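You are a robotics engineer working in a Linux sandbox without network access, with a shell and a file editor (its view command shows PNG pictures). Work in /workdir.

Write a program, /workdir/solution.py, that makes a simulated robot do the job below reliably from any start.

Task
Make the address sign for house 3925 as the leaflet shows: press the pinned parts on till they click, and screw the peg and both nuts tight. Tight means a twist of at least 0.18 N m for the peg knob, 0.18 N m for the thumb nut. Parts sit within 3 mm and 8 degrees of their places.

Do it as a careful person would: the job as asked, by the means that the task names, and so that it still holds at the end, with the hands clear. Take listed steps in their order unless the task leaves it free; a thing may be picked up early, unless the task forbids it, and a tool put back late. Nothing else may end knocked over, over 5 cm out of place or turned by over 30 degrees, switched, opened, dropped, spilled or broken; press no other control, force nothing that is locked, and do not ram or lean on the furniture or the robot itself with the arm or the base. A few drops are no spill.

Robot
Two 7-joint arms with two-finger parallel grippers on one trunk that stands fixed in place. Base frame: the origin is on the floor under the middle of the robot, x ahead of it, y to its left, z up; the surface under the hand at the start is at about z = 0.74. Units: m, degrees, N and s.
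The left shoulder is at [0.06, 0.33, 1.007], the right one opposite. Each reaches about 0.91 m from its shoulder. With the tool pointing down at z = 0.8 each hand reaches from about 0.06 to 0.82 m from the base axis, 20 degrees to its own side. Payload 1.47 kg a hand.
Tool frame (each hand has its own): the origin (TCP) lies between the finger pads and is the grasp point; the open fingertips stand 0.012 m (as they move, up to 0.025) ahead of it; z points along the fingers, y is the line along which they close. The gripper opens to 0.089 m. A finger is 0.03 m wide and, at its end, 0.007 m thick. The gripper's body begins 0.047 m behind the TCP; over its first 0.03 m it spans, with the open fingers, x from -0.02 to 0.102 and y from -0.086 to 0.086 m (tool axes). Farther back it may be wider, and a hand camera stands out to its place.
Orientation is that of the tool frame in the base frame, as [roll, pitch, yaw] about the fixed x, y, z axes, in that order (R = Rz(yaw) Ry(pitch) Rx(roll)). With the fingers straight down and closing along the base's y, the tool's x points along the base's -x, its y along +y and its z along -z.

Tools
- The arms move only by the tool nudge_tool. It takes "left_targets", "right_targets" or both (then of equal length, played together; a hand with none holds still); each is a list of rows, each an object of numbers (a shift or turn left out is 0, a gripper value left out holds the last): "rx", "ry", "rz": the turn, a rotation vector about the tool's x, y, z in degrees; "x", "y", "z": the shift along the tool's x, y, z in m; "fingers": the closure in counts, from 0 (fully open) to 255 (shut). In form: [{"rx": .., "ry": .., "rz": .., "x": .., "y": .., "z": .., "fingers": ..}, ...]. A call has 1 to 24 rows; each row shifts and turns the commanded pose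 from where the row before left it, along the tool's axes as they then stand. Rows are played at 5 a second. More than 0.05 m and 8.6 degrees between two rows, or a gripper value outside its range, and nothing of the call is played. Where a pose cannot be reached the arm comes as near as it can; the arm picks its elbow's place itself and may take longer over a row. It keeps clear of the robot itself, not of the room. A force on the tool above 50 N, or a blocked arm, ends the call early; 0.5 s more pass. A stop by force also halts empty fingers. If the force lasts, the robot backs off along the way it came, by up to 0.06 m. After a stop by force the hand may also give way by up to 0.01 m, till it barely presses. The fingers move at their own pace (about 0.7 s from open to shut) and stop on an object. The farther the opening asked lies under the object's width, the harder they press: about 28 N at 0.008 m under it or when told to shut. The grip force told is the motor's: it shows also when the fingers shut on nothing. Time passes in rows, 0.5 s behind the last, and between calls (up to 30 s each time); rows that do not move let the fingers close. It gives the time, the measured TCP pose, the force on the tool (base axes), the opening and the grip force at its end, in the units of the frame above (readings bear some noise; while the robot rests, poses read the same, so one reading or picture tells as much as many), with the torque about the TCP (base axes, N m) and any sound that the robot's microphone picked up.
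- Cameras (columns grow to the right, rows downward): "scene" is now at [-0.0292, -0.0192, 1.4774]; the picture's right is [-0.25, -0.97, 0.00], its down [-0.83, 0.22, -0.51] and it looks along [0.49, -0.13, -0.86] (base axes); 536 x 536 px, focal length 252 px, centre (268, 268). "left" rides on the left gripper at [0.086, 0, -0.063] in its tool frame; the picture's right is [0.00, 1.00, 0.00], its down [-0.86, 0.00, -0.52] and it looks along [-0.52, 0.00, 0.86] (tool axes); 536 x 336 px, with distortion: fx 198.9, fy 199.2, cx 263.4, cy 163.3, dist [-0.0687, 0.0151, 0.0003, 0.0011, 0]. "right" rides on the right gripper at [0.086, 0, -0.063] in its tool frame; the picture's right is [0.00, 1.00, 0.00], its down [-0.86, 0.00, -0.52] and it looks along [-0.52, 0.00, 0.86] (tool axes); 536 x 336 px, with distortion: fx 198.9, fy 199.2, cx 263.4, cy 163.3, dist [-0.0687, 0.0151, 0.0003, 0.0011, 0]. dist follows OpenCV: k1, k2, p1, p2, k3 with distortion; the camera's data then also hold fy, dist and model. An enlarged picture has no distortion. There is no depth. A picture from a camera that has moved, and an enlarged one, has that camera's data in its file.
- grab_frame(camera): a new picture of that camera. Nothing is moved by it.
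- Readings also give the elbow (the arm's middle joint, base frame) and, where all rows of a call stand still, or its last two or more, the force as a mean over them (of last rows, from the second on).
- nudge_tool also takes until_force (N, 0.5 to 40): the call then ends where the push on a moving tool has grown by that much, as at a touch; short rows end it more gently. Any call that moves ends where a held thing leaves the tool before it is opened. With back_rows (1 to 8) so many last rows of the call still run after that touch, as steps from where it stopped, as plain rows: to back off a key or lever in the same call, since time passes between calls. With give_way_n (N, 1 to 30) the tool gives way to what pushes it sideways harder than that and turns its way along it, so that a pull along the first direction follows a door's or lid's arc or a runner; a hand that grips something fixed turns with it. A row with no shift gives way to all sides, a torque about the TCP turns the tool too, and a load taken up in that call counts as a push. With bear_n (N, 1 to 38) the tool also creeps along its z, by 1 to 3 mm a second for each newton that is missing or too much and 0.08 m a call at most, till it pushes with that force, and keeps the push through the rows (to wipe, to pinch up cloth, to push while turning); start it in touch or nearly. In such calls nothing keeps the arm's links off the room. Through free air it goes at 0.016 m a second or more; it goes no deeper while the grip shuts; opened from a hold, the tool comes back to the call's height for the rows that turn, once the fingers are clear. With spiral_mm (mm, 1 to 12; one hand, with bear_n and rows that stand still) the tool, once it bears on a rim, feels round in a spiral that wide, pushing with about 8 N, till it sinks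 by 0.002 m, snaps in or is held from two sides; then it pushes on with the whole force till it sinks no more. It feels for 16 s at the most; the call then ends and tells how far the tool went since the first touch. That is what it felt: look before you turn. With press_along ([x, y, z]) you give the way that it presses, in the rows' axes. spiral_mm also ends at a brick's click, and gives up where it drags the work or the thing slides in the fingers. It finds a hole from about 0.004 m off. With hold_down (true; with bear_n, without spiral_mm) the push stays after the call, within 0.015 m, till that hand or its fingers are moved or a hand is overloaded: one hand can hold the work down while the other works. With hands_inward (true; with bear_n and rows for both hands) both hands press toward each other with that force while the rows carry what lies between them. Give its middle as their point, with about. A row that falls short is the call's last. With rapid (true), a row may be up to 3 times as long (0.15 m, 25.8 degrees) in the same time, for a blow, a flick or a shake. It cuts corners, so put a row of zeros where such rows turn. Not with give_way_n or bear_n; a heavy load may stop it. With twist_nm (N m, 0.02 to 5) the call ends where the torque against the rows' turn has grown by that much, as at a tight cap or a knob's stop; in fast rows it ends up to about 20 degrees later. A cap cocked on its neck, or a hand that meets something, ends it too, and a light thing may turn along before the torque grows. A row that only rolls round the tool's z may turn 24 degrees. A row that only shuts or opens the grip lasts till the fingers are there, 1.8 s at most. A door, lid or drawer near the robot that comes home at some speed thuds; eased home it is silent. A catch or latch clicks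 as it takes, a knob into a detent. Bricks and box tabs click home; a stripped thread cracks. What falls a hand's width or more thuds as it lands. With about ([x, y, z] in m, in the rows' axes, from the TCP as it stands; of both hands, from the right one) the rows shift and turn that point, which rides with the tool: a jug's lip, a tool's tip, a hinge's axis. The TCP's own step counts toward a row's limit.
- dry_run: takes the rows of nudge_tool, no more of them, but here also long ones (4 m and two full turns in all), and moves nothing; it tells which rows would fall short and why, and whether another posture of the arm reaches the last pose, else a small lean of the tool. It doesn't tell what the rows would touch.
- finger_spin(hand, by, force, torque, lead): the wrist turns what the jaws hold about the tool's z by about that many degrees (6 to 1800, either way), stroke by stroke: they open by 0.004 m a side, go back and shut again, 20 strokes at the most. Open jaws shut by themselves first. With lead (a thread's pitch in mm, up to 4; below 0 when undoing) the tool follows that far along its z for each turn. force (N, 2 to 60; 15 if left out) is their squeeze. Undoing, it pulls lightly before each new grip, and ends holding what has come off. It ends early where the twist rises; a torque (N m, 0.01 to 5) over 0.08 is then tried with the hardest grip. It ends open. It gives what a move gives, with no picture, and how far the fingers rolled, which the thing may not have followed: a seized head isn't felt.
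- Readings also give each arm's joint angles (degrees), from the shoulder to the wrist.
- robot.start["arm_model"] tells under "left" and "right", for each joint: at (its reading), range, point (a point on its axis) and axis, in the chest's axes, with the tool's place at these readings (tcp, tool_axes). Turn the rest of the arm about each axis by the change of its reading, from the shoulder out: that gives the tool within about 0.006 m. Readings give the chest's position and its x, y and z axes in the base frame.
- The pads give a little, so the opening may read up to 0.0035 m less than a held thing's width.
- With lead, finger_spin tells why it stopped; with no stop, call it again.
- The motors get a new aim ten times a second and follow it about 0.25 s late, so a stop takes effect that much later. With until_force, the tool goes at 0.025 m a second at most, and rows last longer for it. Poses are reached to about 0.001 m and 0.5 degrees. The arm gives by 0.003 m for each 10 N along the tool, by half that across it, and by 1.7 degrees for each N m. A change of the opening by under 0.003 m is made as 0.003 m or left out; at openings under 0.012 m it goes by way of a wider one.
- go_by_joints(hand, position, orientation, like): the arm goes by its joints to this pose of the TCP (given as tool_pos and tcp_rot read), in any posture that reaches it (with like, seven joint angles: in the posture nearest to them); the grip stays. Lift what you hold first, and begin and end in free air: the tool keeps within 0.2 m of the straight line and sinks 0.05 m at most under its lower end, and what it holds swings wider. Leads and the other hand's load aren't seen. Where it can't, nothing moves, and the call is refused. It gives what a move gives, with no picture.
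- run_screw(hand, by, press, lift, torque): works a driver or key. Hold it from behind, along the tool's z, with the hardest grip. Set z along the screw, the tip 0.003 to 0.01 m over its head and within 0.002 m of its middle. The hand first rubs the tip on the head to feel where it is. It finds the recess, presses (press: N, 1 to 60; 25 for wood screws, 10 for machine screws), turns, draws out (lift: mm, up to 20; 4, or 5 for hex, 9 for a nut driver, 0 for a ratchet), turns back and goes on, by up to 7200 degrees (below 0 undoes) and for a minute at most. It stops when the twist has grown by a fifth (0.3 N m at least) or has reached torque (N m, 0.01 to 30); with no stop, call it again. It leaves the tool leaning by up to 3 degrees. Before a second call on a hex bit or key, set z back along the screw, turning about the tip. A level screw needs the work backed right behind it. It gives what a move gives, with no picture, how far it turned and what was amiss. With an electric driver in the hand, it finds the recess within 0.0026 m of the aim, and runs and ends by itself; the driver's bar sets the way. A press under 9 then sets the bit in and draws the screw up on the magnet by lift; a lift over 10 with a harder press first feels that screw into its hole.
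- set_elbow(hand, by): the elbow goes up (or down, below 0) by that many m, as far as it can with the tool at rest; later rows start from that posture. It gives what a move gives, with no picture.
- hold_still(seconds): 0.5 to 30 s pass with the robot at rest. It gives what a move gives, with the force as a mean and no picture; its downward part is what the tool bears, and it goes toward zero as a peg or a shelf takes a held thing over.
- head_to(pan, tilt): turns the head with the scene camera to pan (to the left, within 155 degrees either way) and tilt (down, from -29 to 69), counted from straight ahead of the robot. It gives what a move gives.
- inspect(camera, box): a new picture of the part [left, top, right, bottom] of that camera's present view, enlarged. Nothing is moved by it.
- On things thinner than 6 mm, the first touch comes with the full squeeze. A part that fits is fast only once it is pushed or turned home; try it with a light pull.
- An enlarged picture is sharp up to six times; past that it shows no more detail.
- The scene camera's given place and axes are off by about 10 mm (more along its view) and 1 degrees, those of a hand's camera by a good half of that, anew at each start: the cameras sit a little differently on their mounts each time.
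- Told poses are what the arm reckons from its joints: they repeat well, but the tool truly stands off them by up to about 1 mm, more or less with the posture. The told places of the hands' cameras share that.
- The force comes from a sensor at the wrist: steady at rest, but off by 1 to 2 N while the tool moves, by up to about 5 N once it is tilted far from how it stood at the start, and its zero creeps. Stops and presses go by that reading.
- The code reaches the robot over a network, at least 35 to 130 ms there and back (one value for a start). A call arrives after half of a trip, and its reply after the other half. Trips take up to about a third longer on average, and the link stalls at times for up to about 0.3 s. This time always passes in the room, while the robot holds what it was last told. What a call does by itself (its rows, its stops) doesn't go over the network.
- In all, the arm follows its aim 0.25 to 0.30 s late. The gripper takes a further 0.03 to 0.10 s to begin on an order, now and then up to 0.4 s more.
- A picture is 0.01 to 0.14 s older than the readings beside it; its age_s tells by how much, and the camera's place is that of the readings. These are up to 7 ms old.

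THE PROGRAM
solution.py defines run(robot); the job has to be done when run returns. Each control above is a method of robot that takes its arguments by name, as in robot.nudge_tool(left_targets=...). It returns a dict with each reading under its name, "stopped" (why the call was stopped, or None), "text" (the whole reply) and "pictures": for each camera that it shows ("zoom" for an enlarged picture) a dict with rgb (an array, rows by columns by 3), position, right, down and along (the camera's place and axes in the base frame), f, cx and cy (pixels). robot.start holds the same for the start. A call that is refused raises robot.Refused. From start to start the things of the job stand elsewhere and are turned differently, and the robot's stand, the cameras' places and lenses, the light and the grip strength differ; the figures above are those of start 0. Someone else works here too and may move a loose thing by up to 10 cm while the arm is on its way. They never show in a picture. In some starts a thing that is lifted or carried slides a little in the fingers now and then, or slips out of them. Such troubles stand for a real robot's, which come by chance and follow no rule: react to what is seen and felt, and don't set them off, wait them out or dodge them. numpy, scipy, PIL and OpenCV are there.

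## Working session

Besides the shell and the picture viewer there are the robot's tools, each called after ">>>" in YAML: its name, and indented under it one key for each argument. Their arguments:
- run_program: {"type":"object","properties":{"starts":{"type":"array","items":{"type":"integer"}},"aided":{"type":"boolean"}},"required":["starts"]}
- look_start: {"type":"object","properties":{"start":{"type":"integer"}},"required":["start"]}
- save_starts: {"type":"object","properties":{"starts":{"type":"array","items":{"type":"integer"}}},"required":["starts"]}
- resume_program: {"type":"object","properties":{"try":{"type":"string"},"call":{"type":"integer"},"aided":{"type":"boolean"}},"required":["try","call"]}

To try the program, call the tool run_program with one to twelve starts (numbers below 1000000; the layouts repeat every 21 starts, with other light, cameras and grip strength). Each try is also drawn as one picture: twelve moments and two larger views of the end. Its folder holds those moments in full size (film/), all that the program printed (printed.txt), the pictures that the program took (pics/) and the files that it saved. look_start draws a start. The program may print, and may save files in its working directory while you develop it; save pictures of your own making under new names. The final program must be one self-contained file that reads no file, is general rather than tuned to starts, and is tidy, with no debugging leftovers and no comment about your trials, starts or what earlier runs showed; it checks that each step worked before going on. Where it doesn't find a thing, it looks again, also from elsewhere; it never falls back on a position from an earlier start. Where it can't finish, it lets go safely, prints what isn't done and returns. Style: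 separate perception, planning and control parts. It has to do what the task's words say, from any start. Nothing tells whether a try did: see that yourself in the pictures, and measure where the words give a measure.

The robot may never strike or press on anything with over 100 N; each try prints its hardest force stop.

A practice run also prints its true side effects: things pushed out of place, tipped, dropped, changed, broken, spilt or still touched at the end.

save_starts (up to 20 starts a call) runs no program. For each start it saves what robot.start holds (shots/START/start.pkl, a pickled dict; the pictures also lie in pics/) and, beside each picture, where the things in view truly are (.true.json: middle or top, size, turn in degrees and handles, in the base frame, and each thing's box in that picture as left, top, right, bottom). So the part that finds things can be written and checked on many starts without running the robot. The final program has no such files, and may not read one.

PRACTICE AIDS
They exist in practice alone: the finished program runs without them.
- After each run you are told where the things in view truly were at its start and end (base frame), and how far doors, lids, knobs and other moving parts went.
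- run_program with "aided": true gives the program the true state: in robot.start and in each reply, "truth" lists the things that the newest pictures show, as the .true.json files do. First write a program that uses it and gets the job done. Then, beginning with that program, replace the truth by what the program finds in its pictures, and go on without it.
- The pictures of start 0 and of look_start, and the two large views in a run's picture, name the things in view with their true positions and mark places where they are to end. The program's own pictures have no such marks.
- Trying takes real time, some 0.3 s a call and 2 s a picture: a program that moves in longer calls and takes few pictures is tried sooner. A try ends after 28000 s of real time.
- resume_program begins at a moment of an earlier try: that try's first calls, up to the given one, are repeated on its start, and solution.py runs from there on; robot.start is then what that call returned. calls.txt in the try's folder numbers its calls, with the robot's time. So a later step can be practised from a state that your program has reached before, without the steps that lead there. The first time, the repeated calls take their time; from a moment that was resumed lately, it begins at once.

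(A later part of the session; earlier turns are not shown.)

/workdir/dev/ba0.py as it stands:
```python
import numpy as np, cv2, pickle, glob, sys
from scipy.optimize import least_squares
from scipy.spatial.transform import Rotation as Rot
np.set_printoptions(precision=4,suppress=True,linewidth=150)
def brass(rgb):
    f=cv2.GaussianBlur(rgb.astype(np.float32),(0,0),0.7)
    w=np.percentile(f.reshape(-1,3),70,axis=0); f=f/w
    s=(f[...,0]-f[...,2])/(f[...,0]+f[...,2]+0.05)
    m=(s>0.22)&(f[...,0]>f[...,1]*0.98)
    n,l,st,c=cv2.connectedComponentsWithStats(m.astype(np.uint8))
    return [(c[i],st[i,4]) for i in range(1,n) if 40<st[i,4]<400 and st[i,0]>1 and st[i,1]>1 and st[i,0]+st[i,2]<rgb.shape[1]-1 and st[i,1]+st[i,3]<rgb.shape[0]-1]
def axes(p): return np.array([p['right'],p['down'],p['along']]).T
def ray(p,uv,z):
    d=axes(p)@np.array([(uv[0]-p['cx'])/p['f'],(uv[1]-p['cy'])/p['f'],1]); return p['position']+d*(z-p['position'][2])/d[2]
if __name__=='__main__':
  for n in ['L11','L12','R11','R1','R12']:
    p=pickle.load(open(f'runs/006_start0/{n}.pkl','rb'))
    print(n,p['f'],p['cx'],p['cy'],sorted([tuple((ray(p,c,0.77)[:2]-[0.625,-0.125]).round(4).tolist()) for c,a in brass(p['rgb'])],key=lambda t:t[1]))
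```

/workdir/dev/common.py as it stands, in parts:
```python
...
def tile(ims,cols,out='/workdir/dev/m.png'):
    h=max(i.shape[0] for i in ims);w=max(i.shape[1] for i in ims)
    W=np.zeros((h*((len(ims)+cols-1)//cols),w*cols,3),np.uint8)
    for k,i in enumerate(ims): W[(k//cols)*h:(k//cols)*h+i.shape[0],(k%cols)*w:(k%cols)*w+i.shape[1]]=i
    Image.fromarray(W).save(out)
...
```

```bash
cd /workdir; cat src/20_view.py src/40_kin.py src/60_arm.py
```

```text
# ======================================================================================
# Perception
# ======================================================================================

class View:
    """An undistorted picture, with the camera's pose as it was told and as it truly is.

    `blinds` are boxes that stand in front of the camera, as (frame, low corner, high corner).
    """

    def __init__(self, picture, correction=np.eye(4), blinds=()):
        self.rgb = np.asarray(picture['rgb'])[..., :3]
        axes = np.array([picture['right'], picture['down'], picture['along']], float).T
        self.told = pose(picture['position'], Rotation.from_matrix(axes).as_matrix())
        self.camera = self.told @ correction
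        self.focal = float(picture['f'])
        self.centre = np.array([picture['cx'], picture['cy']], float) - 0.5
        self.size = np.array(self.rgb.shape[1::-1])
        self.blinds = blinds
        self.tones = cv2.GaussianBlur(np.log(self.rgb.astype(np.float32) + 12), (0, 0), 0.8)
        slope = cv2.Sobel(self.tones, cv2.CV_32F, 1, 0, scale=1 / 8)
        self.grain = max(float(np.median(np.linalg.norm(slope, axis=2))), 0.002)
        self.cache = {}

    @property
    def eye(self):
        return self.camera[:3, 3]

    def project(self, points):
        local = (points - self.eye) @ self.camera[:3, :3]
        return self.centre + self.focal * local[..., :2] / np.maximum(local[..., 2:], 1e-3)

    def onto(self, pixels, height):
        """Where the pixels' rays meet the level plane at that height."""
        flat = (np.asarray(pixels, float) - self.centre) / self.focal
        rays = np.concatenate([flat, np.ones_like(flat[..., :1])], -1) @ self.camera[:3, :3].T
        return self.eye + rays * (height - self.eye[2]) / np.minimum(rays[..., 2:], -0.05)

    def scale(self, point):
        """Pixels per metre at the point."""
        return self.focal / max((point - self.eye) @ self.camera[:3, 2], 0.02)

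    def sees(self, points):
        pixels = self.project(points)
        seen = np.all((pixels > 3) & (pixels < self.size - 4), -1)
        for frame, low, high in self.blinds:
            eye, ends = apply(inverse(frame), self.eye), apply(inverse(frame), points)
            with np.errstate(divide='ignore', invalid='ignore'):
                bounds = np.array([(low - eye) / (ends - eye), (high - eye) / (ends - eye)])
            enter, leave = bounds.min(0).max(-1), bounds.max(0).min(-1)
            seen &= ~((enter < leave) & (enter < 1) & (leave > 0))
        return seen

    def edge_field(self, blur):
        """How clearly an edge runs at each pixel, and which way, as a vector of twice its angle."""
        blur = 2 ** (np.round(2 * np.log2(max(blur, 0.7))) / 2)
        if blur not in self.cache:
            gx, gy = (cv2.Sobel(self.tones, cv2.CV_32F, *order, scale=1 / 8) for order in ((1, 0), (0, 1)))
            xx, yy, xy = np.sum(gx * gx, 2), np.sum(gy * gy, 2), np.sum(gx * gy, 2)
            doubled = np.dstack([xx - yy, 2 * xy]) / (xx + yy + (5 * self.grain + 0.02) ** 2)[..., None]
            self.cache[blur] = cv2.GaussianBlur(doubled, (0, 0), blur) * np.hypot(1, blur / 1.3)
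        return self.cache[blur]


def sample(image, pixels):
    """The image's values at pixel positions of any leading shape (rows, columns, 2)."""
    return cv2.remap(image, pixels.astype(np.float32), None, cv2.INTER_LINEAR, borderMode=cv2.BORDER_REPLICATE)


def unhidden(points, view, others):
    seen = view.sees(points)
    for shape, frame in others:
        back = inverse(frame)
        seen[seen] = ~shape.hides(apply(back, points[seen]), apply(back, view.eye))
    return seen


def visible_edges(shape, frame, view, others=()):
    """Indices of the shape's edge samples that show in the view as a crease or an outline."""
    eye = apply(inverse(frame), view.eye)
    rays = unit(eye - shape.edges)
    facing_a, facing_b = np.sum(rays * shape.normals_a, 1), np.sum(rays * shape.normals_b, 1)
    index = np.flatnonzero((facing_a * facing_b < 0) | (shape.sharp & (np.maximum(facing_a, facing_b) > 0)))
    index = index[unhidden(apply(frame, shape.edges[index]), view, others)]
    outward = np.where((facing_a > facing_b)[index, None], shape.normals_a[index], shape.normals_b[index])
    lifted = shape.edges[index] + shape.cell * (1.5 * outward + rays[index])
    return index[~shape.hides(lifted, eye)]


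@dataclass
class Matches:
    """Edge samples of a shape, their normals in the picture and their offsets to the edges seen."""
    points: np.ndarray
    normals: np.ndarray
    offsets: np.ndarray
    weights: np.ndarray

    def slopes(self, view, pivot):
        """The change of each sample's pixel position along its normal per step about the pivot."""
        local = (self.points - view.eye) @ view.camera[:3, :3]
        inward = np.c_[self.normals, -np.sum(self.normals * local[:, :2], 1) / local[:, 2]]
        pull = (inward * view.focal / local[:, 2:]) @ view.camera[:3, :3].T
        return np.c_[pull, np.cross(self.points - pivot, pull)]


def match_edges(shape, frame, view, reach, index):
    """Searches up to `reach` metres to both sides of each sample for an edge in the picture."""
    points = apply(frame, shape.edges[index])
    if not len(points):
        return Matches(points, np.zeros((0, 2)), np.zeros(0), np.zeros(0))
    pixels = view.project(points)
    ways = unit(view.project(points + 0.1 * MM * shape.ways[index] @ frame[:3, :3].T) - pixels)
    normals = ways[:, ::-1] * [-1, 1]
    reach = max(reach * view.scale(points.mean(0)), 1.5)
    offsets = np.arange(-np.ceil(reach) - 1.5, np.ceil(reach) + 1.6, 0.5)
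    line = pixels[:, None] + offsets[:, None] * normals[:, None]
    profile = sum(sample(view.tones, line + side * ways[:, None]) for side in (-1.2, 0, 1.2)) / 3
    strength = np.linalg.norm(profile[:, 2:] - profile[:, :-2], axis=2)
    before, peak, after = strength[:, :-2], strength[:, 1:-1], strength[:, 2:]
    offsets = offsets[2:-2]
    clear = peak ** 2 / (peak ** 2 + (3 * view.grain + 0.01) ** 2)
    merit = (peak > before) * (peak >= after) * clear * np.exp(-0.5 * (offsets / (0.7 * reach)) ** 2)
    rows, best = np.arange(len(points)), merit.argmax(1)
    before, peak, after = before[rows, best], peak[rows, best], after[rows, best]
    found = offsets[best] + 0.25 * np.clip((after - before) / np.maximum(2 * peak - before - after, 1e-9), -1, 1)
    weights = (merit[rows, best] > 0) * clear[rows, best] / (1 + (found / (0.4 * reach)) ** 2) ** 2
    return Matches(points, normals, found, weights)


def refine(shape, frame, views, slack, others=(), reaches=(2.0, 1.2, 0.7, 0.45), anchor=None):
    """Fits the shape's edges to the views; `slack` tells how far it may stray from the anchor."""
    anchor = frame if anchor is None else anchor
    for reach in reaches:
        visible = [visible_edges(shape, frame, view, others) for view in views]
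        for _ in range(3):
            normal = np.diag(1 / slack ** 2)
            target = normal @ difference(anchor, frame)
            for view, index in zip(views, visible):
                matches = match_edges(shape, frame, view, reach * MM, index)
                slopes = matches.slopes(view, frame[:3, 3])
                weighted = slopes.T * matches.weights / 4
                normal, target = normal + weighted @ slopes, target + weighted @ matches.offsets
            frame = moved(frame, np.linalg.solve(normal, target))
    return frame


def edge_share(shape, frame, views, others=()):
    """The share of the edges due in the views that are found there, and the number due."""
    weights = np.concatenate([
        match_edges(shape, frame, view, 1.2 * MM, visible_edges(shape, frame, view, others)).weights
        for view in views])
    return weights.sum() / max(len(weights), 40), len(weights)


# ======================================================================================
# Planning
# ======================================================================================

DOWN = pose(axes=np.diag([-1.0, 1.0, -1.0]))
CAMERA_MOUNT = pose((0.0862, 0.0, -0.0632),
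                    np.array([[0, 1, 0], [-0.856, 0, -0.517], [-0.517, 0, 0.856]]).T)
FULLY_OPEN = 0.0888
ROLL_LIMIT = 163.0


def pointing_down(position, heading, lean=0.0):
    """A tool pose. At heading 0 the camera is on the robot's side; a lean lifts its gaze."""
    return level(position, heading) @ turn('y', -lean) @ DOWN


def fingertips(gap):
    """How far the fingertips stand ahead of the tool's origin at that opening."""
    return np.interp(gap, [0, 0.013, 0.028, 0.041, 0.056, 0.070, FULLY_OPEN],
                     [0.0245, 0.0253, 0.0253, 0.0243, 0.0220, 0.0188, 0.0123])


def hand_boxes(gap):
    """The hand as boxes (low corner, high corner) in the tool frame; the fingers come first."""
    half, tip = gap / 2 / MM, fingertips(gap) / MM
    finger = [((-15, half, tip - 46), (15, half + 7.3, tip)),
              ((-8.5, half, tip - 46), (8.5, half + 14.5, tip - 8.3)),
              ((-15, half - 2, tip - 58), (15, half + 24, tip - 42)),
              ((-15, half - 6, tip - 68), (15, half + 35, tip - 54)),
              ((-15, 0, -75), (15, max(half + 44, 50), tip - 63))]
    boxes = [box for (x0, y0, z0), (x1, y1, z1) in finger
             for box in (((x0, y0, z0), (x1, y1, z1)), ((x0, -y1, z0), (x1, -y0, z1)))]
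    boxes += [((-33, -50, -200), (33, 50, -45)), ((-58, -20, -200), (0, 20, -74)),
              ((68, -16, -98), (108, 16, -58)), ((0, -6, -125), (80, 6, -78))]
    return np.array(boxes) * MM


class Chain:
    """The kinematics of one arm."""

    def __init__(self, start, side):
        model = start['arm_model'][side]
        chest = pose(start['chest position'], np.array(start['chest axes']).T)
        self.reference = np.array(model['at'])
        self.limits = np.array(model['range'])
        self.pivots = apply(chest, model['point'])
        self.axes = unit(np.array(model['axis']) @ chest[:3, :3].T)
        self.tool = chest @ pose(model['tcp'], np.array(model['tool_axes']).T)

    def forward(self, joints):
        """The tool's pose, and each joint's pivot and axis."""
        turns = Rotation.from_rotvec(self.axes * (joints - self.reference)[:, None], degrees=True).as_matrix()
        frame, pivots, axes = np.eye(4), [], []
        for rotation, pivot, axis in zip(turns, self.pivots, self.axes):
            pivots.append(apply(frame, pivot))
            axes.append(frame[:3, :3] @ axis)
            frame = frame @ pose(pivot - rotation @ pivot, rotation)
        return frame @ self.tool, np.array(pivots), np.array(axes)

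    def solve(self, target, roll_limit=ROLL_LIMIT):
        """Joint angles that reach the target with the elbow up and not stretched, or None."""
        offset = target[:3, 3] - self.pivots[0]
        joints = np.array([np.degrees(np.arctan2(offset[1], offset[0])) * self.axes[0, 2], 15, 0, 100, 0, 70, 0])
        low, high = self.limits.T + [[4], [-4]]
        low[3], low[6], high[6] = 28, -720, 720
        joints[6] = self.axes[6] @ self.tool[:3, 2] * np.degrees(
            difference(target, self.forward(joints)[0])[3:] @ self.forward(joints)[0][:3, 2])
        freedom = np.array([1, 1, 0.1, 1, 1, 1, 1])
        for _ in range(25):
            tool, pivots, axes = self.forward(joints)
            error = difference(target, tool) * [1, 1, 1, 0.3, 0.3, 0.3]
            if np.linalg.norm(error) < 5e-4:
                joints[6] = (joints[6] + 180) % 360 - 180
                return joints if abs(joints[6]) <= roll_limit else None
            slopes = np.r_[np.cross(axes, tool[:3, 3] - pivots).T, 0.3 * axes.T] * freedom
            step = freedom * (slopes.T @ np.linalg.solve(slopes @ slopes.T + 1e-4 * np.eye(6), error))
            joints = np.clip(joints + np.degrees(step) * min(1, 0.5 / np.abs(step).max()), low, high)
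        return None


# ======================================================================================
# Control
# ======================================================================================

class Setback(Exception):
    """A step did not work out; it may be tried again."""


def frame_box(picture, camera, points, margin):
    """The box round the points in a camera's plain picture."""
    local = apply(inverse(camera), points)
    flat = local[:, :2] / np.maximum(local[:, 2:], 0.02)
    k1, k2 = picture.get('dist', (0, 0))[:2]
    r2 = np.minimum(np.sum(flat ** 2, 1, keepdims=True), 2.5)
    pixels = picture['f'] * flat * (1 + k1 * r2 + k2 * r2 ** 2) + [picture['cx'], picture['cy']]
    size = np.array(picture['rgb'].shape[1::-1])
    half = np.clip(np.max((np.ptp(pixels, axis=0) / 2 + margin) / size), 1 / 12, 1 / 2) * size
    middle = np.clip((pixels.min(0) + pixels.max(0)) / 2, half, size - half)
    return [int(value) for value in np.r_[middle - half, middle + half]]


class Arm:
    """One arm with its gripper and camera."""

    def __init__(self, robot, side):
        self.robot, self.side = robot, side
        self.chain = Chain(robot.start, side)
        self.lens = robot.start['pictures'][side]
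        self.correction = np.eye(4)
        self.aim = None
        self.read(robot.start)

    def read(self, reply):
        def reading(name):
            return np.array(reply[f'{self.side}_{name}'], float)

        self.tool = pose(reading('tool_pos'), Rotation.from_euler('xyz', reading('tcp_rot'), degrees=True).as_matrix())
        self.joints, self.force = reading('joint angles'), reading('contact_force')
        self.gap, self.squeeze = float(reading('finger_gap')), float(reading('grip_force'))
        if self.aim is None or reply['stopped']:
            self.aim = self.tool
        return reply

    def rest(self, seconds=0.5):
        return self.read(self.robot.hold_still(seconds=seconds))

    def play(self, poses, **options):
        """Moves through closely spaced poses; the reply tells whether it was stopped."""
        for first in range(0, len(poses), 24):
            rows = []
            for target in poses[first:first + 24]:
                step = inverse(self.aim) @ target
                values = np.r_[step[:3, 3], Rotation.from_matrix(step[:3, :3]).as_rotvec(degrees=True)]
                rows.append(dict(zip(('x', 'y', 'z', 'rx', 'ry', 'rz'), values.tolist())))
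                self.aim = target
            reply = self.read(self.robot.nudge_tool(**{f'{self.side}_targets': rows}, **options))
            if reply['stopped']:
                break
        return reply

    def glide(self, *waypoints, stride=0.03, **options):
        """Moves along straight lines, by `stride` metres per row at most."""
        poses, start = [], self.aim
        for target in waypoints:
            distance, angle = apart(target, start)
            count = int(max(distance / stride, angle / 8.3)) + 1
            poses += [moved(start, difference(target, start) * (k + 1) / count) for k in range(count)]
            start = target
        return self.play(poses, **options)

    def swing(self, target):
        """Goes by the joints, in free air, into the elbow-up posture for the target."""
        joints = self.chain.solve(target, 172)
        if joints is None:
            raise Setback('a pose is out of reach')
        angles = Rotation.from_matrix(target[:3, :3]).as_euler('xyz', degrees=True)
        try:
            reply = self.robot.go_by_joints(hand=self.side, position=target[:3, 3].tolist(),
                                            orientation=angles.tolist(), like=joints.tolist())
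        except self.robot.Refused as refusal:
            raise Setback(f'no way to a pose: {refusal}') from refusal
        self.aim = target
        if self.read(reply)['stopped']:
            raise Setback(f"the arm was stopped: {reply['stopped']}")

    def set_gap(self, gap):
        closure = int(np.clip(round(255 * (1 - gap / (FULLY_OPEN + 0.0007))), 0, 255))
        return self.read(self.robot.nudge_tool(**{f'{self.side}_targets': [{'fingers': closure}]}))

    def look(self, points, margin=6):
        """An enlarged view of the points."""
        box = frame_box(self.lens, self.tool @ CAMERA_MOUNT @ self.correction, points, margin)
        picture = self.robot.inspect(camera=self.side, box=box)['pictures']['zoom']
        blinds = [(self.tool, low - MM, high + MM) for low, high in hand_boxes(self.gap)[:10]]
        return View(picture, self.correction, blinds)
```

```bash
cd /workdir; cat dev/x_collect.py; cat dev/ba1.py | head -80; ls runs/010_start3 runs/010_start3/pics | head -60; nproc; python3 -c "import cv2, scipy, numpy; print(cv2.__version__, scipy.__version__, numpy.__version__)"
```

```text
import pickle
def run(robot):
    data={'truth':{}, 'views':[]}
    def tr(r):
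        for t in r.get('truth') or []: data['truth'][(t['name'],tuple(t['centre']))]=t
    tr(robot.start)
    b=[t for t in robot.start['truth'] if t['name'] in('project board','address plank')][0]
    px,py=b['centre'][:2]
    if b['name']=='project board': px+=0.085; py+=0.005
    data['plank']=(px,py)
    A={s:Arm(robot,s) for s in('left','right')}
    park={'left':pointing_down((0.25,0.62,1.05),180),'right':pointing_down((0.25,-0.62,1.05),180)}
    for s in A: A[s].swing(park[s])
    r=robot.head_to(pan=0,tilt=55)
    r=robot.grab_frame(camera='scene'); tr(r); p=r['pictures']['scene']; data['views'].append(('scene','wide',p,None,None))
    cam=View(p).camera
    for dy in (-0.27,0.23):
        box=frame_box(p,cam,np.array([[px+x,py+dy+y,0.755] for x in(-.3,.12) for y in(-.33,.33)]),0)
        r=robot.inspect(camera='scene',box=box); tr(r); data['views'].append(('scene','zoom',r['pictures']['zoom'],None,None))
    for s,sg in(('left',1),('right',-1)):
        a=A[s]
        def shot(tag,box):
            a.rest(); r=robot.inspect(camera=s,box=box); tr(r); data['views'].append((s,tag,r['pictures']['zoom'],a.tool,a.gap))
        for dy in ((0.33,0.08) if sg>0 else (-0.42,-0.17)):
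            try: a.swing(pointing_down((px-0.085-0.085,py+dy,1.08),180,-17)); shot('survey',[93,0,433,212])
            except Setback as e: print('survey',s,dy,e)
        X=np.array([px,py+sg*0.22,0.767])
        for h,lean in((180,-15),(90,0),(270,0),(0,5),(180-sg*45,-25)):
            T=pointing_down((0,0,0),h,lean); c=T@CAMERA_MOUNT; T[:3,3]=X-0.22*c[:3,2]-c[:3,3]
            try: a.swing(T); shot('cal',[133,62,393,223])
            except Setback as e: pass
        for t in list(data['truth'].values()):
            if 'foot_top_z' in t and t['name'] not in('project board','address plank') and 'shirt' not in t['name'] and 'towel' not in t['name'] and (t['foot_top_z'][0]<0.754 or t['name']=='planter frame') and (t['centre'][1]>0)==(sg>0):
                X=np.array(t['centre'])
                for h in (180,90,270):
                    T=pointing_down(X+[0,0,0.12 if t['name']!='planter frame' else 0.14],h)
                    w=0.1 if t['name']=='planter frame' else 0.04
                    try:
                        a.swing(T); shot('close:'+t['name'],frame_box(a.lens,T@CAMERA_MOUNT,X+np.array([[w,w,0],[-w,-w,0],[w,-w,0],[-w,w,0]]),4))
                    except Setback as e: print('close',s,h,e)
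        a.swing(park[s])
    pickle.dump(data,open('data.pkl','wb'))
from ba0 import *
P0=np.array([[-.04,-.27],[.04,-.27],[-.049,-.187],[.049,-.187],[0,-.17],[0,-.13],[0,-.08],[0,-.055],[0,-.005],[0,.02],[0,.07],[0,.095],[0,.145],[0,.19]])
P0=np.c_[P0+[0.625,-0.125],np.full(len(P0),0.77)]
obs=[];pics=[]
for f in sorted(glob.glob('runs/006_start0/[LR]*.pkl')):
    p=pickle.load(open(f,'rb')); p['s']=0 if '/L' in f else 1; p['n']=f.split('/')[-1]; pics.append(p)
    for c,a in brass(p['rgb']):
        X=ray(p,c,0.77); d=np.linalg.norm(P0[:,:2]-X[:2],axis=1)
        if d.min()<0.011: obs.append((len(pics)-1,d.argmin(),c))
def res(x,usef=1):
    P=x[:42].reshape(-1,3); out=[]
    for i,j,c in obs:
        p=pics[i]; k=x[42+7*p['s']:49+7*p['s']]; A=axes(p)
        d=Rot.from_rotvec(k[3:6]).as_matrix().T@(A.T@(P[j]-p['position'])-k[:3])
        f=p['f']*(1+k[6]*usef)
        out+=[p['cx']-.5+f*d[0]/d[2]-c[0],p['cy']-.5+f*d[1]/d[2]-c[1]]
    return np.array(out)
for usef in (0,1):
    s=least_squares(res,np.r_[P0.ravel(),np.zeros(14)],loss='soft_l1',f_scale=0.5,x_scale=0.001,args=(usef,))
    print('rms',np.sqrt(np.mean(s.fun**2)),np.median(abs(s.fun)),len(obs)); print((s.x[:42].reshape(-1,3)-[.625,-.125,0.755])*1000); print(s.x[42:].reshape(2,7)*1000)
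r=s.fun.reshape(-1,2)
for i,p in enumerate(pics):
    m=[k for k,o in enumerate(obs) if o[0]==i]
    if m: print(p['n'],len(m),r[m].mean(0).round(2),r[m].std(0).round(2))
runs/010_start3:
calls.txt
data.pkl
film
film.png
pics
printed.txt
solution.py

runs/010_start3/pics:
000_left.json
000_left.png
000_right.json
000_right.png
000_scene.json
000_scene.png
005_scene.json
005_scene.png
006_zoom.json
006_zoom.png
007_zoom.json
007_zoom.png
010_zoom.json
010_zoom.png
014_zoom.json
014_zoom.png
017_zoom.json
017_zoom.png
021_zoom.json
021_zoom.png
025_zoom.json
025_zoom.png
029_zoom.json
029_zoom.png
033_zoom.json
033_zoom.png
037_zoom.json
037_zoom.png
041_zoom.json
041_zoom.png
044_zoom.json
044_zoom.png
048_zoom.json
048_zoom.png
052_zoom.json
052_zoom.png
055_zoom.json
055_zoom.png
059_zoom.json
059_zoom.png
062_zoom.json
062_zoom.png
066_zoom.json
066_zoom.png
2
4.12.0 1.16.1 2.3.5
```

View /workdir/start0/pics/000_scene.png

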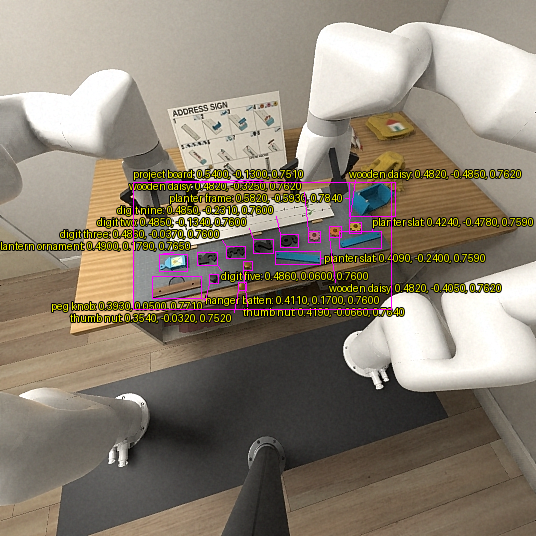

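```bash
cd /workdir; cat > dev/show.py <<'E'
from common import *
def load(s):
    return pickle.load(open(glob.glob(f'/workdir/runs/0[01][0-9]_start{s}/data.pkl')[0],'rb'))
if __name__=='__main__':
    tag=sys.argv[1]; cols=int(sys.argv[2]); sc=float(sys.argv[3])
    ims=[]
    for s in sys.argv[4:]:
        d=load(s)
        for cam,t,p,tool,gap in d['views']:
            if t.startswith(tag): ims.append(cv2.resize(np.asarray(p['rgb'])[...,:3],None,fx=sc,fy=sc,interpolation=cv2.INTER_AREA))
    tile(ims,cols); print(len(ims))
E
cd dev; python3 show.py survey 4 0.9 1 2 3 5 7
```

```text
20
```

View /workdir/dev/m.png

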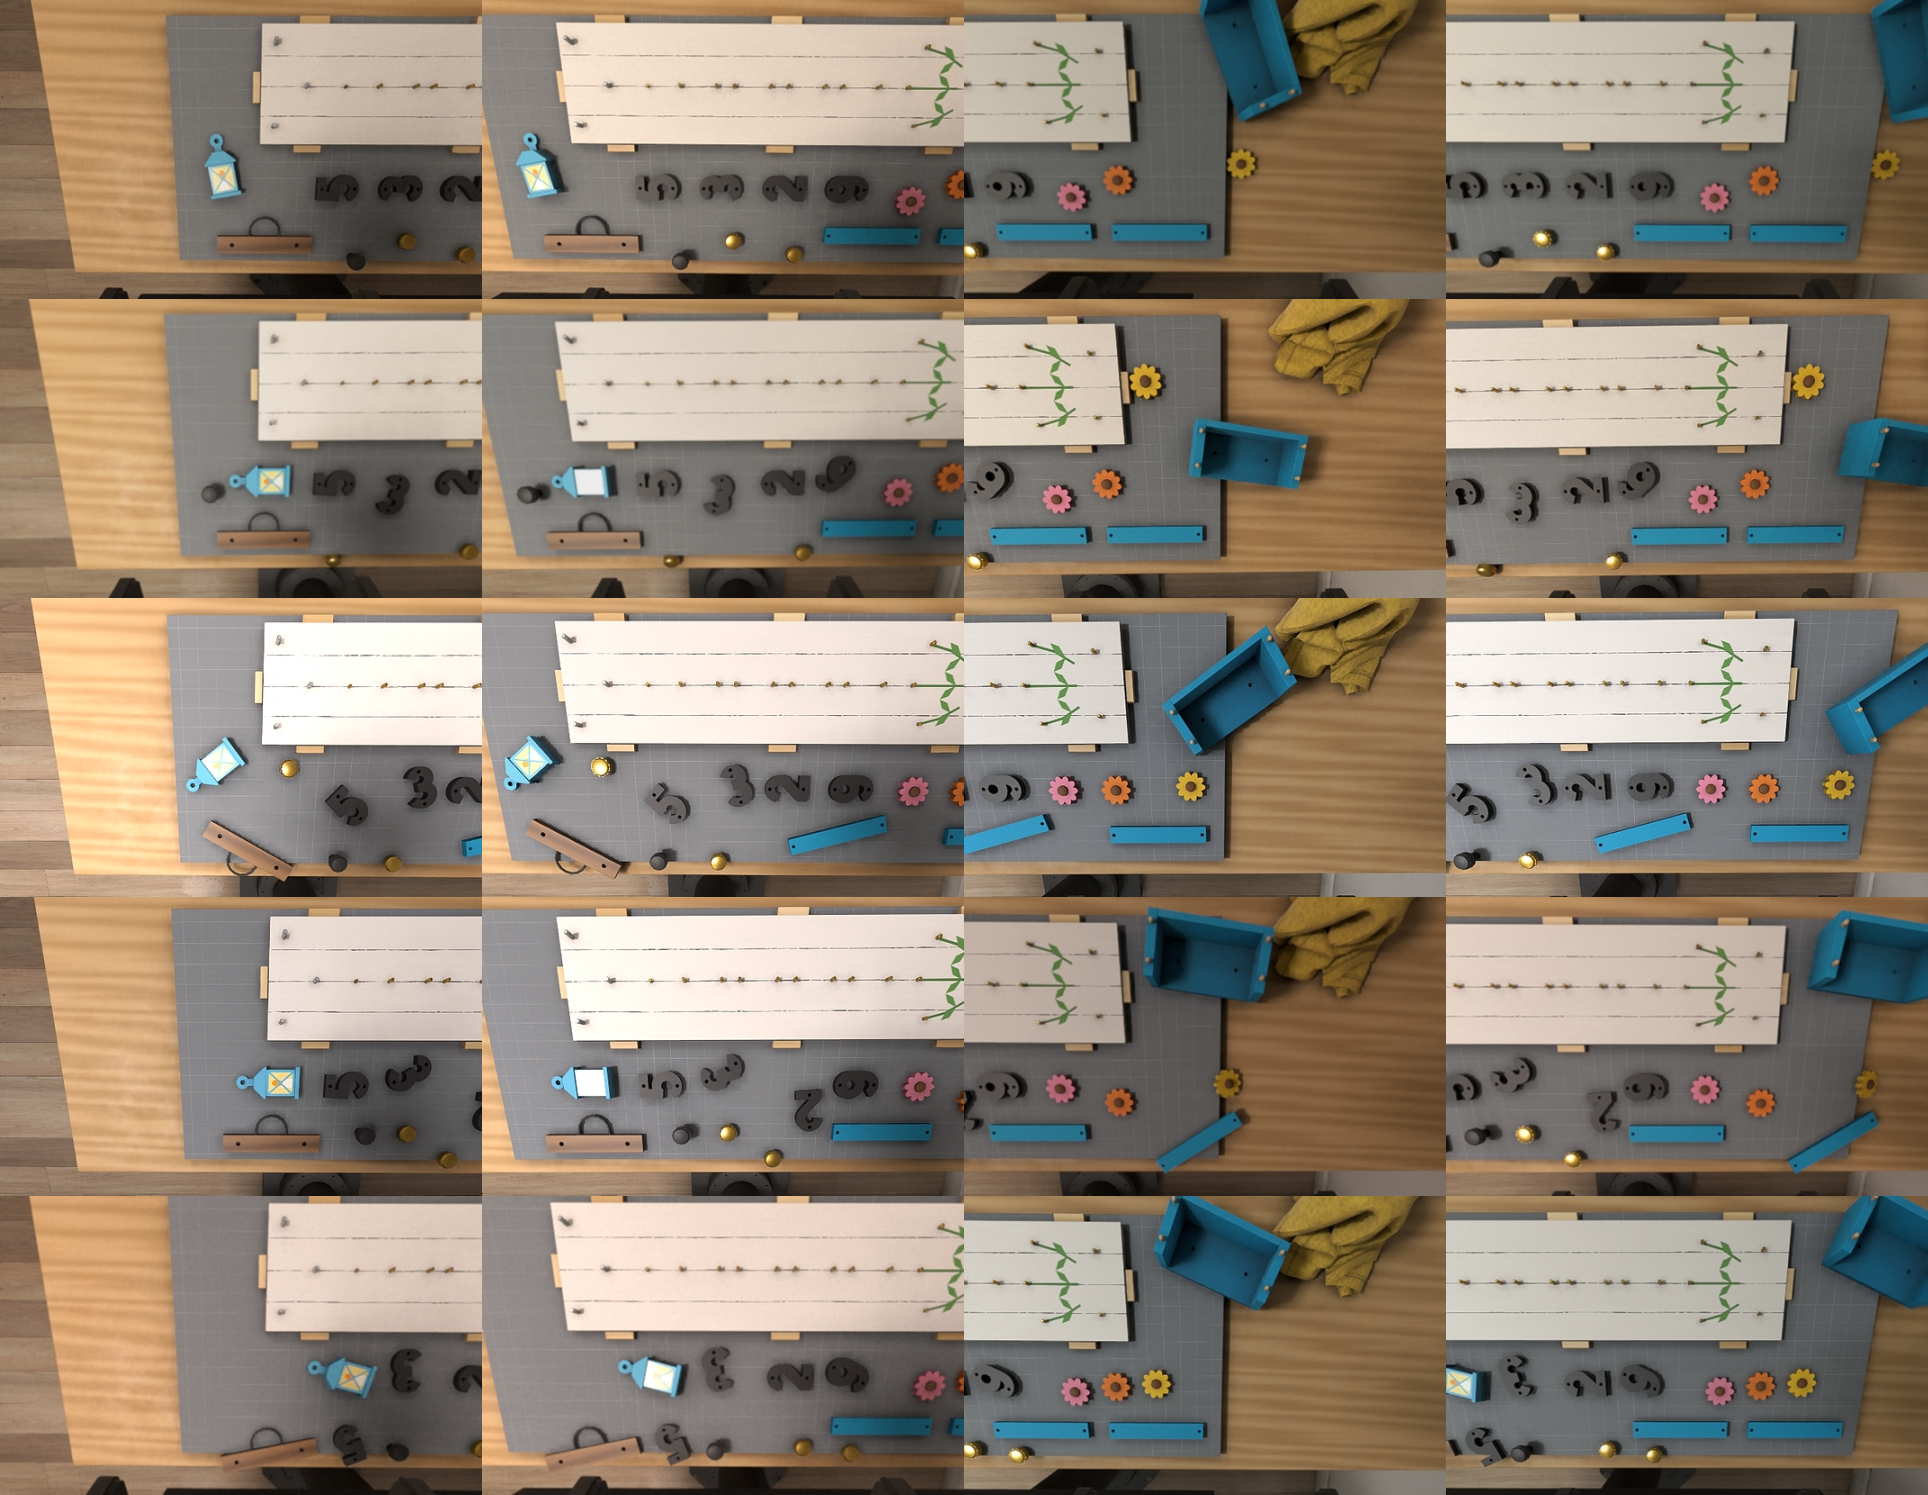

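```bash
cd /workdir/dev; python3 show.py close 5 0.7 1 2 3 5 11 18 | tail -1; cp m.png m1.png;  python3 show.py cal 5 0.7 3 5
```

```text
39
19
```

View /workdir/dev/m1.png

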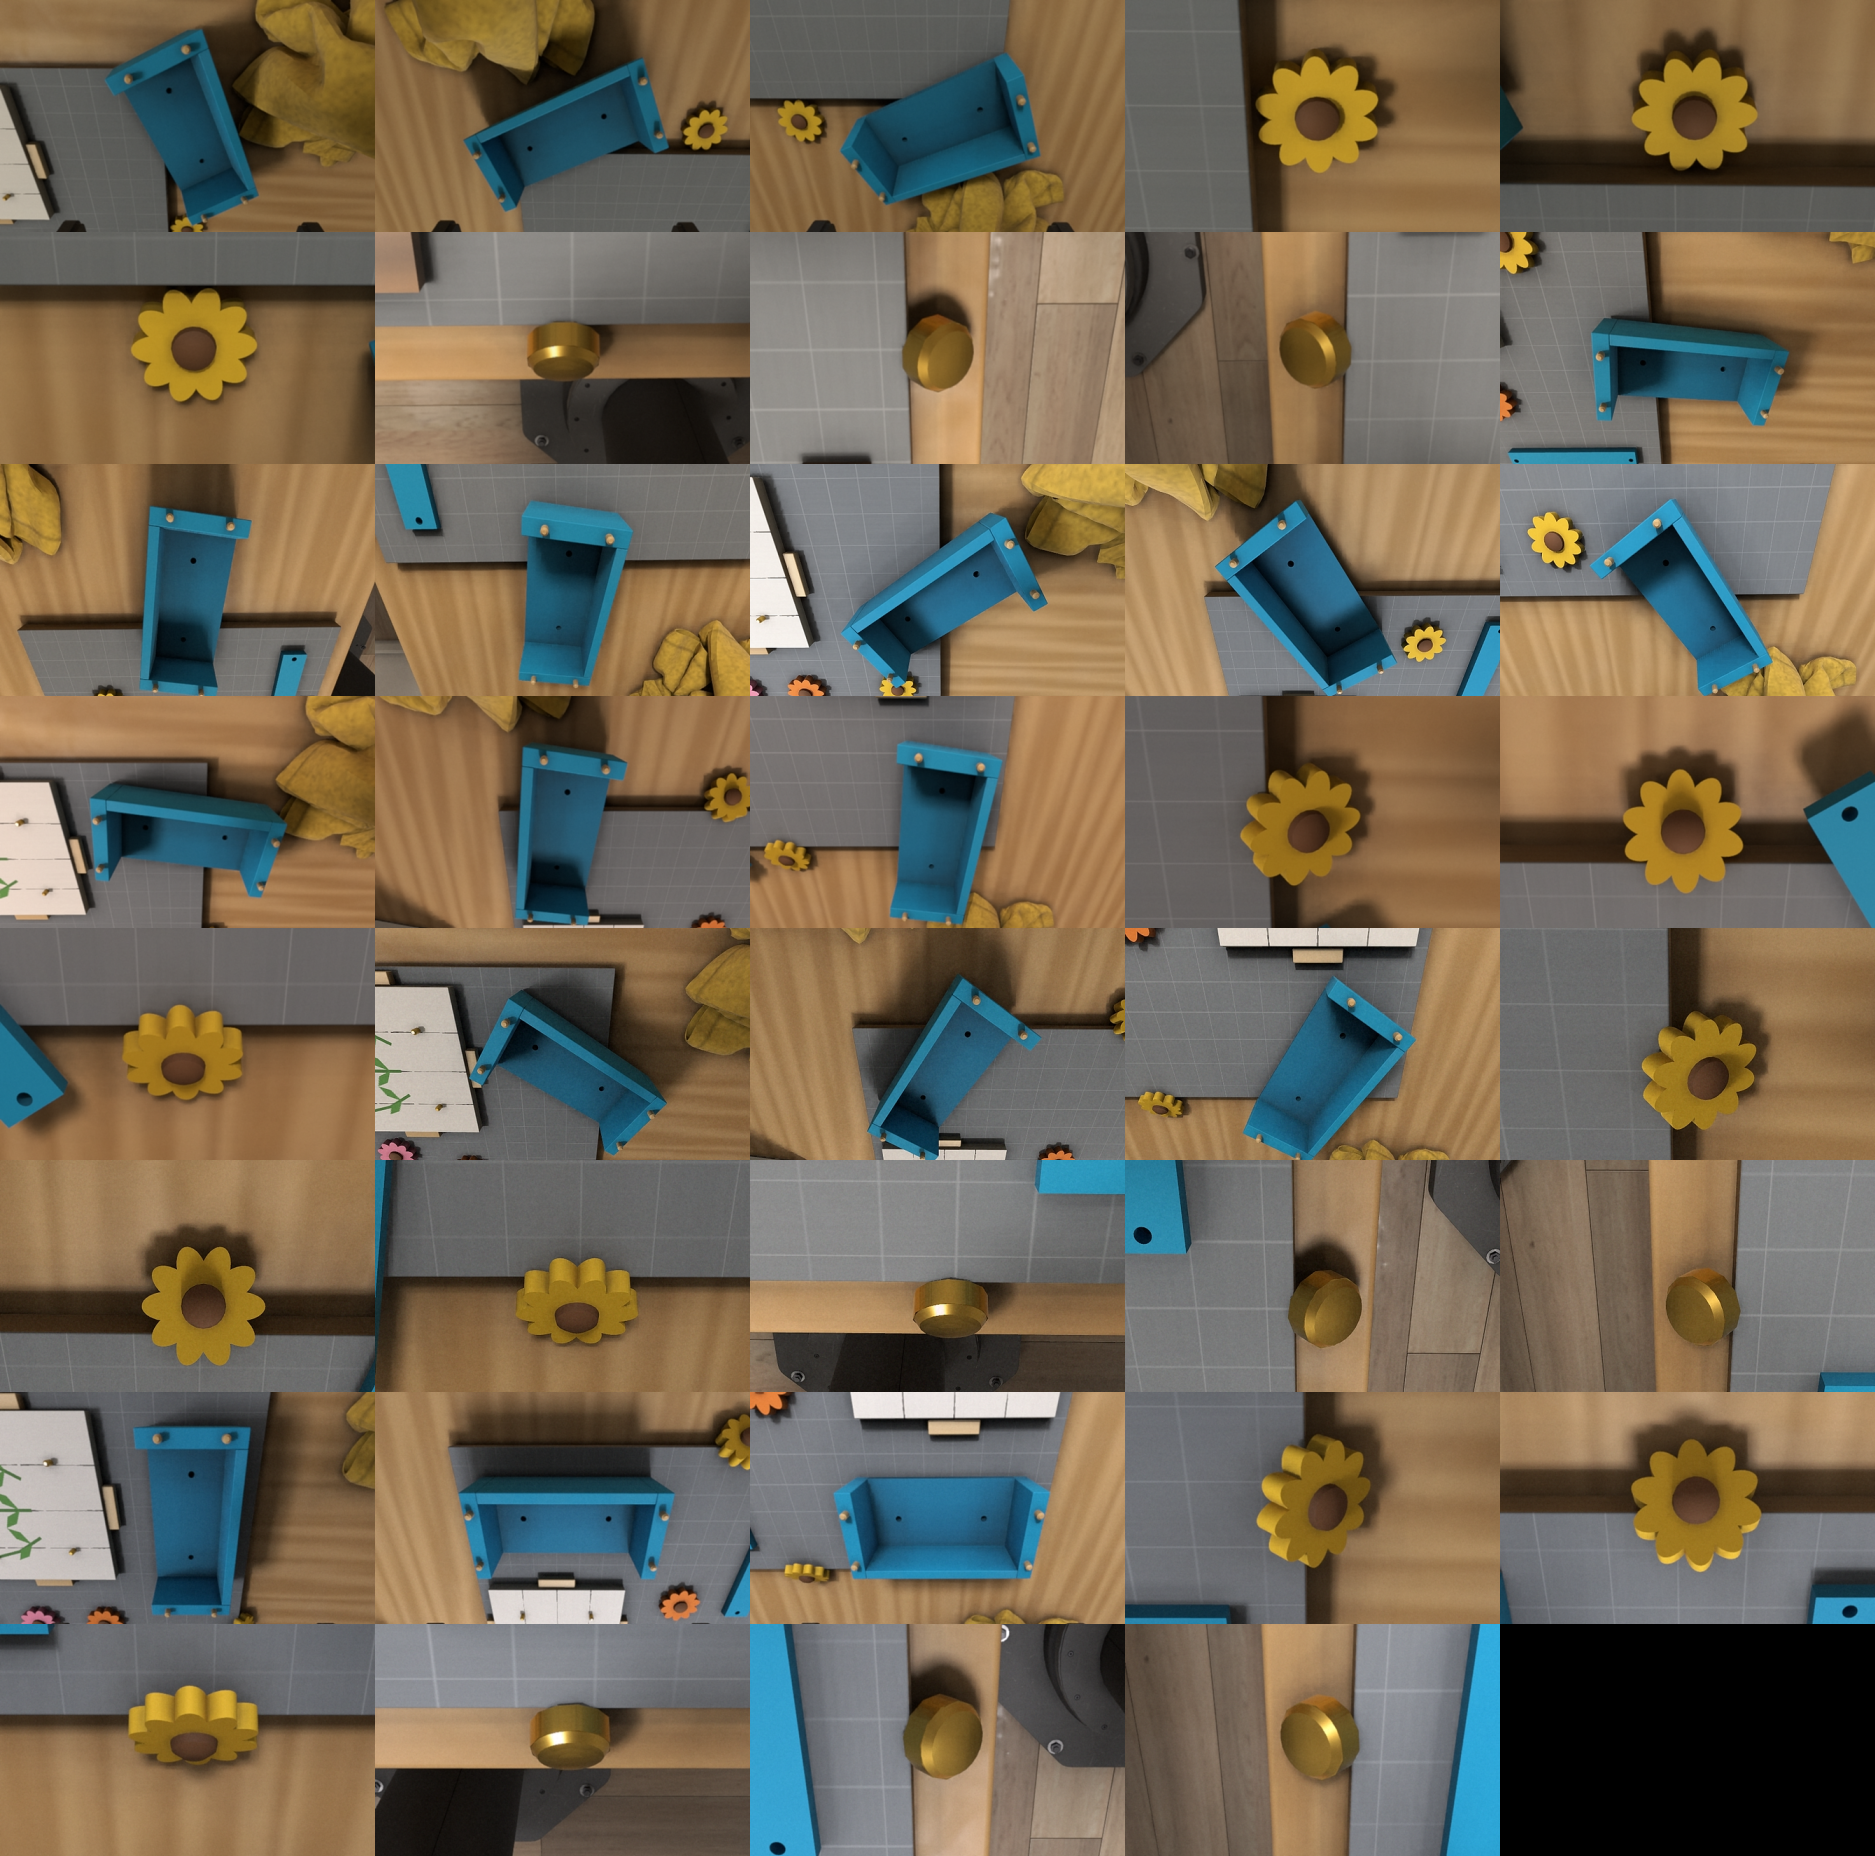

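View /workdir/dev/m.png

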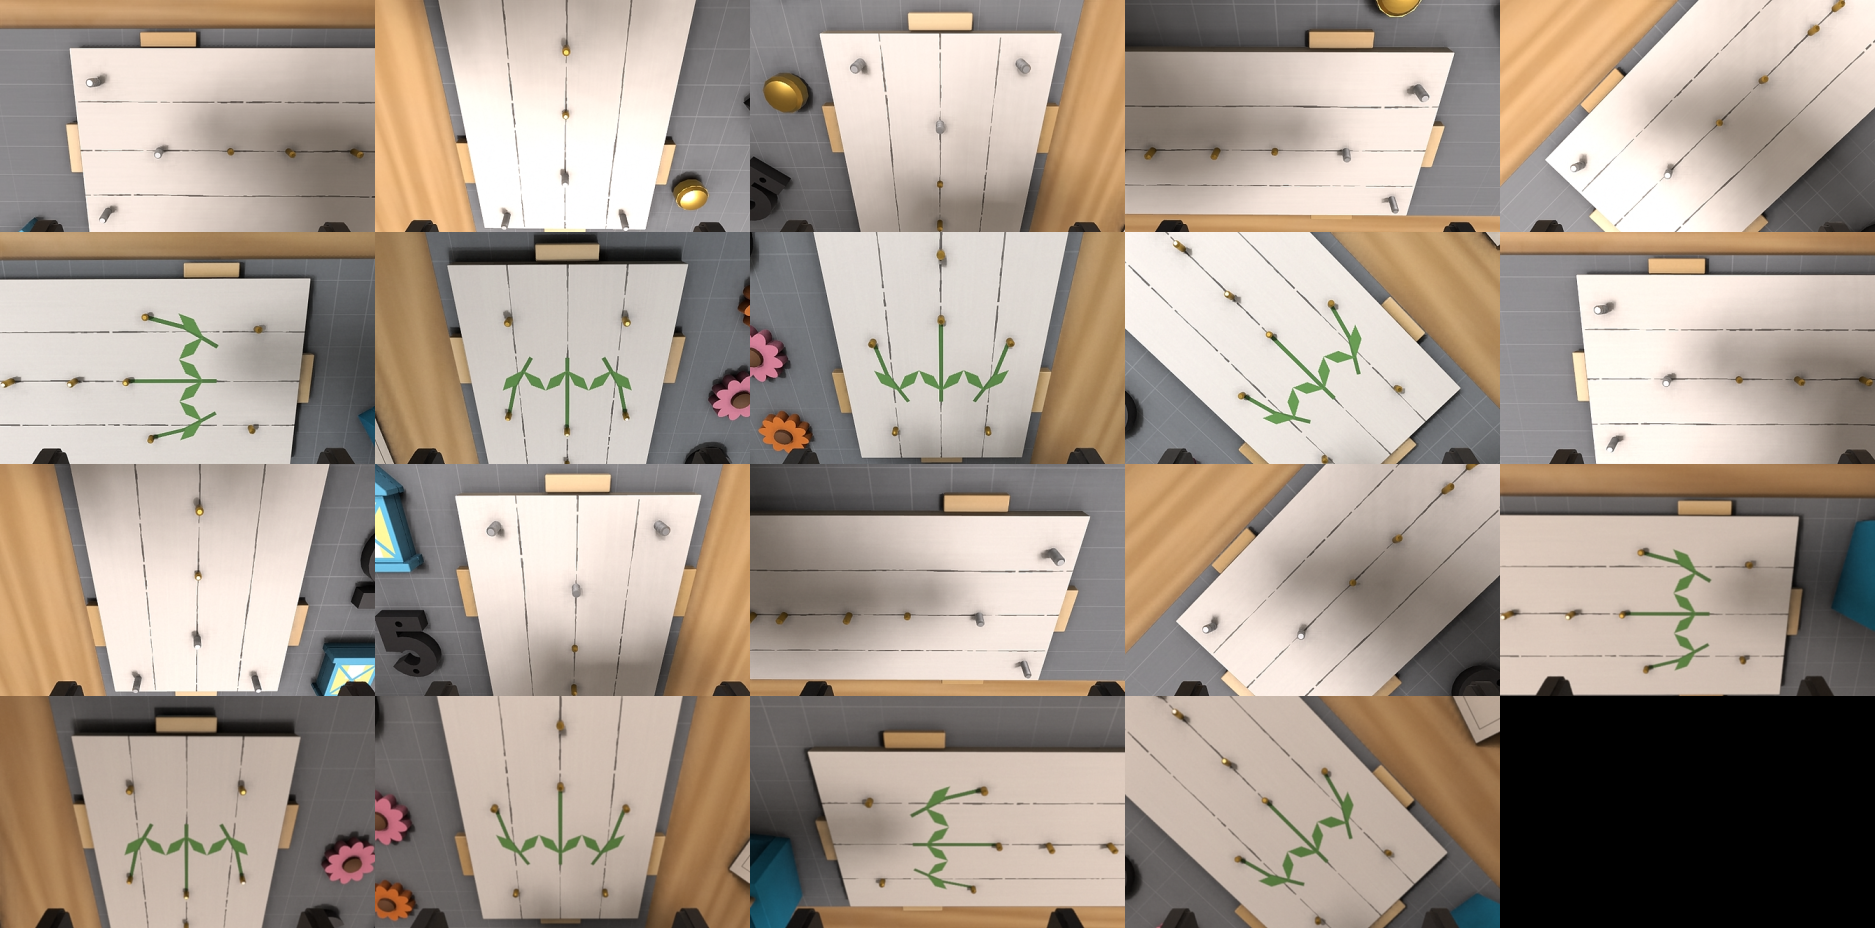

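```bash
cd /workdir/dev; cat > t3.py <<'E'
from show import *
for s in (3,5,11):
    d=load(s)
    for k,t in d['truth'].items():
        if 'shirt' in k[0] or 'towel' in k[0] or 'plank' in k[0] or 'board' in k[0] or 'leaf' in k[0]: print(s,{a:b for a,b in t.items() if a!='box'})
print(sorted(set(k[0] for k in d['truth'])))
print([t for t in d['truth'].values() if 'daisy' in t['name']][0])
ims=[]
for s in (0,1,2,3,4,5,6,7,8,11,13,18):
    d=load(s); p=[v[2] for v in d['views'] if v[1]=='wide'][0]
    ims.append(np.asarray(p['rgb'])[60:400,:,:3])
tile(ims,3)
E
python3 t3.py
```

```text
3 {'name': 'project board', 'centre': [0.54, -0.13, 0.751], 'size': [0.88, 0.35, 0.023], 'yaw': -90.0, 'tilt': 0, 'foot_top_z': [0.74, 0.763]}
3 {'name': 'address plank', 'centre': [0.625, -0.125, 0.769], 'size': [0.61, 0.151, 0.028], 'yaw': -90.0, 'tilt': 0, 'foot_top_z': [0.755, 0.783]}
3 {'name': 'yellow t-shirt', 'centre': [0.717, -0.729, 0.774], 'corners': [[0.622, -0.775, 0.743], [0.752, -0.843, 0.748], [0.802, -0.665, 0.749], [0.655, -0.647, 0.755]], 'top_z': 0.856, 'own_corners': [[0.814, -0.697, 0.743], [0.722, -0.694, 0.741], [0.648, -0.657, 0.744], [0.751, -0.824, 0.741]], 'lies_open': 0.23, 'neck': [0.622, -0.77, 0.751]}
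5 {'name': 'project board', 'centre': [0.59, -0.03, 0.751], 'size': [0.88, 0.35, 0.023], 'yaw': -90.0, 'tilt': 0, 'foot_top_z': [0.74, 0.763]}
5 {'name': 'address plank', 'centre': [0.675, -0.025, 0.769], 'size': [0.61, 0.151, 0.028], 'yaw': -90.0, 'tilt': 0, 'foot_top_z': [0.755, 0.783]}
5 {'name': 'yellow t-shirt', 'centre': [0.767, -0.629, 0.774], 'corners': [[0.672, -0.675, 0.743], [0.802, -0.743, 0.748], [0.852, -0.565, 0.749], [0.705, -0.547, 0.755]], 'top_z': 0.856, 'own_corners': [[0.864, -0.597, 0.743], [0.771, -0.594, 0.741], [0.698, -0.557, 0.744], [0.801, -0.724, 0.741]], 'lies_open': 0.23, 'neck': [0.672, -0.67, 0.751]}
11 {'name': 'project board', 'centre': [0.59, -0.03, 0.751], 'size': [0.88, 0.35, 0.023], 'yaw': -90.0, 'tilt': 0, 'foot_top_z': [0.74, 0.763]}
11 {'name': 'address plank', 'centre': [0.675, -0.025, 0.769], 'size': [0.61, 0.151, 0.028], 'yaw': -90.0, 'tilt': 0, 'foot_top_z': [0.755, 0.783]}
11 {'name': 'yellow t-shirt', 'centre': [0.767, -0.629, 0.774], 'corners': [[0.672, -0.675, 0.743], [0.802, -0.743, 0.748], [0.852, -0.565, 0.749], [0.705, -0.547, 0.755]], 'top_z': 0.856, 'own_corners': [[0.864, -0.597, 0.743], [0.771, -0.594, 0.741], [0.698, -0.557, 0.744], [0.801, -0.724, 0.741]], 'lies_open': 0.23, 'neck': [0.672, -0.67, 0.751]}
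['address plank', 'digit five', 'digit nine', 'digit three', 'digit two', 'hanger batten', 'lantern ornament', 'peg knob', 'planter frame', 'planter slat', 'project board', 'thumb nut', 'wooden daisy', 'yellow t-shirt']
{'name': 'wooden daisy', 'centre': [0.559, -0.218, 0.762], 'size': [0.042, 0.04, 0.014], 'yaw': 65.0, 'tilt': 0, 'foot_top_z': [0.755, 0.769]}
```

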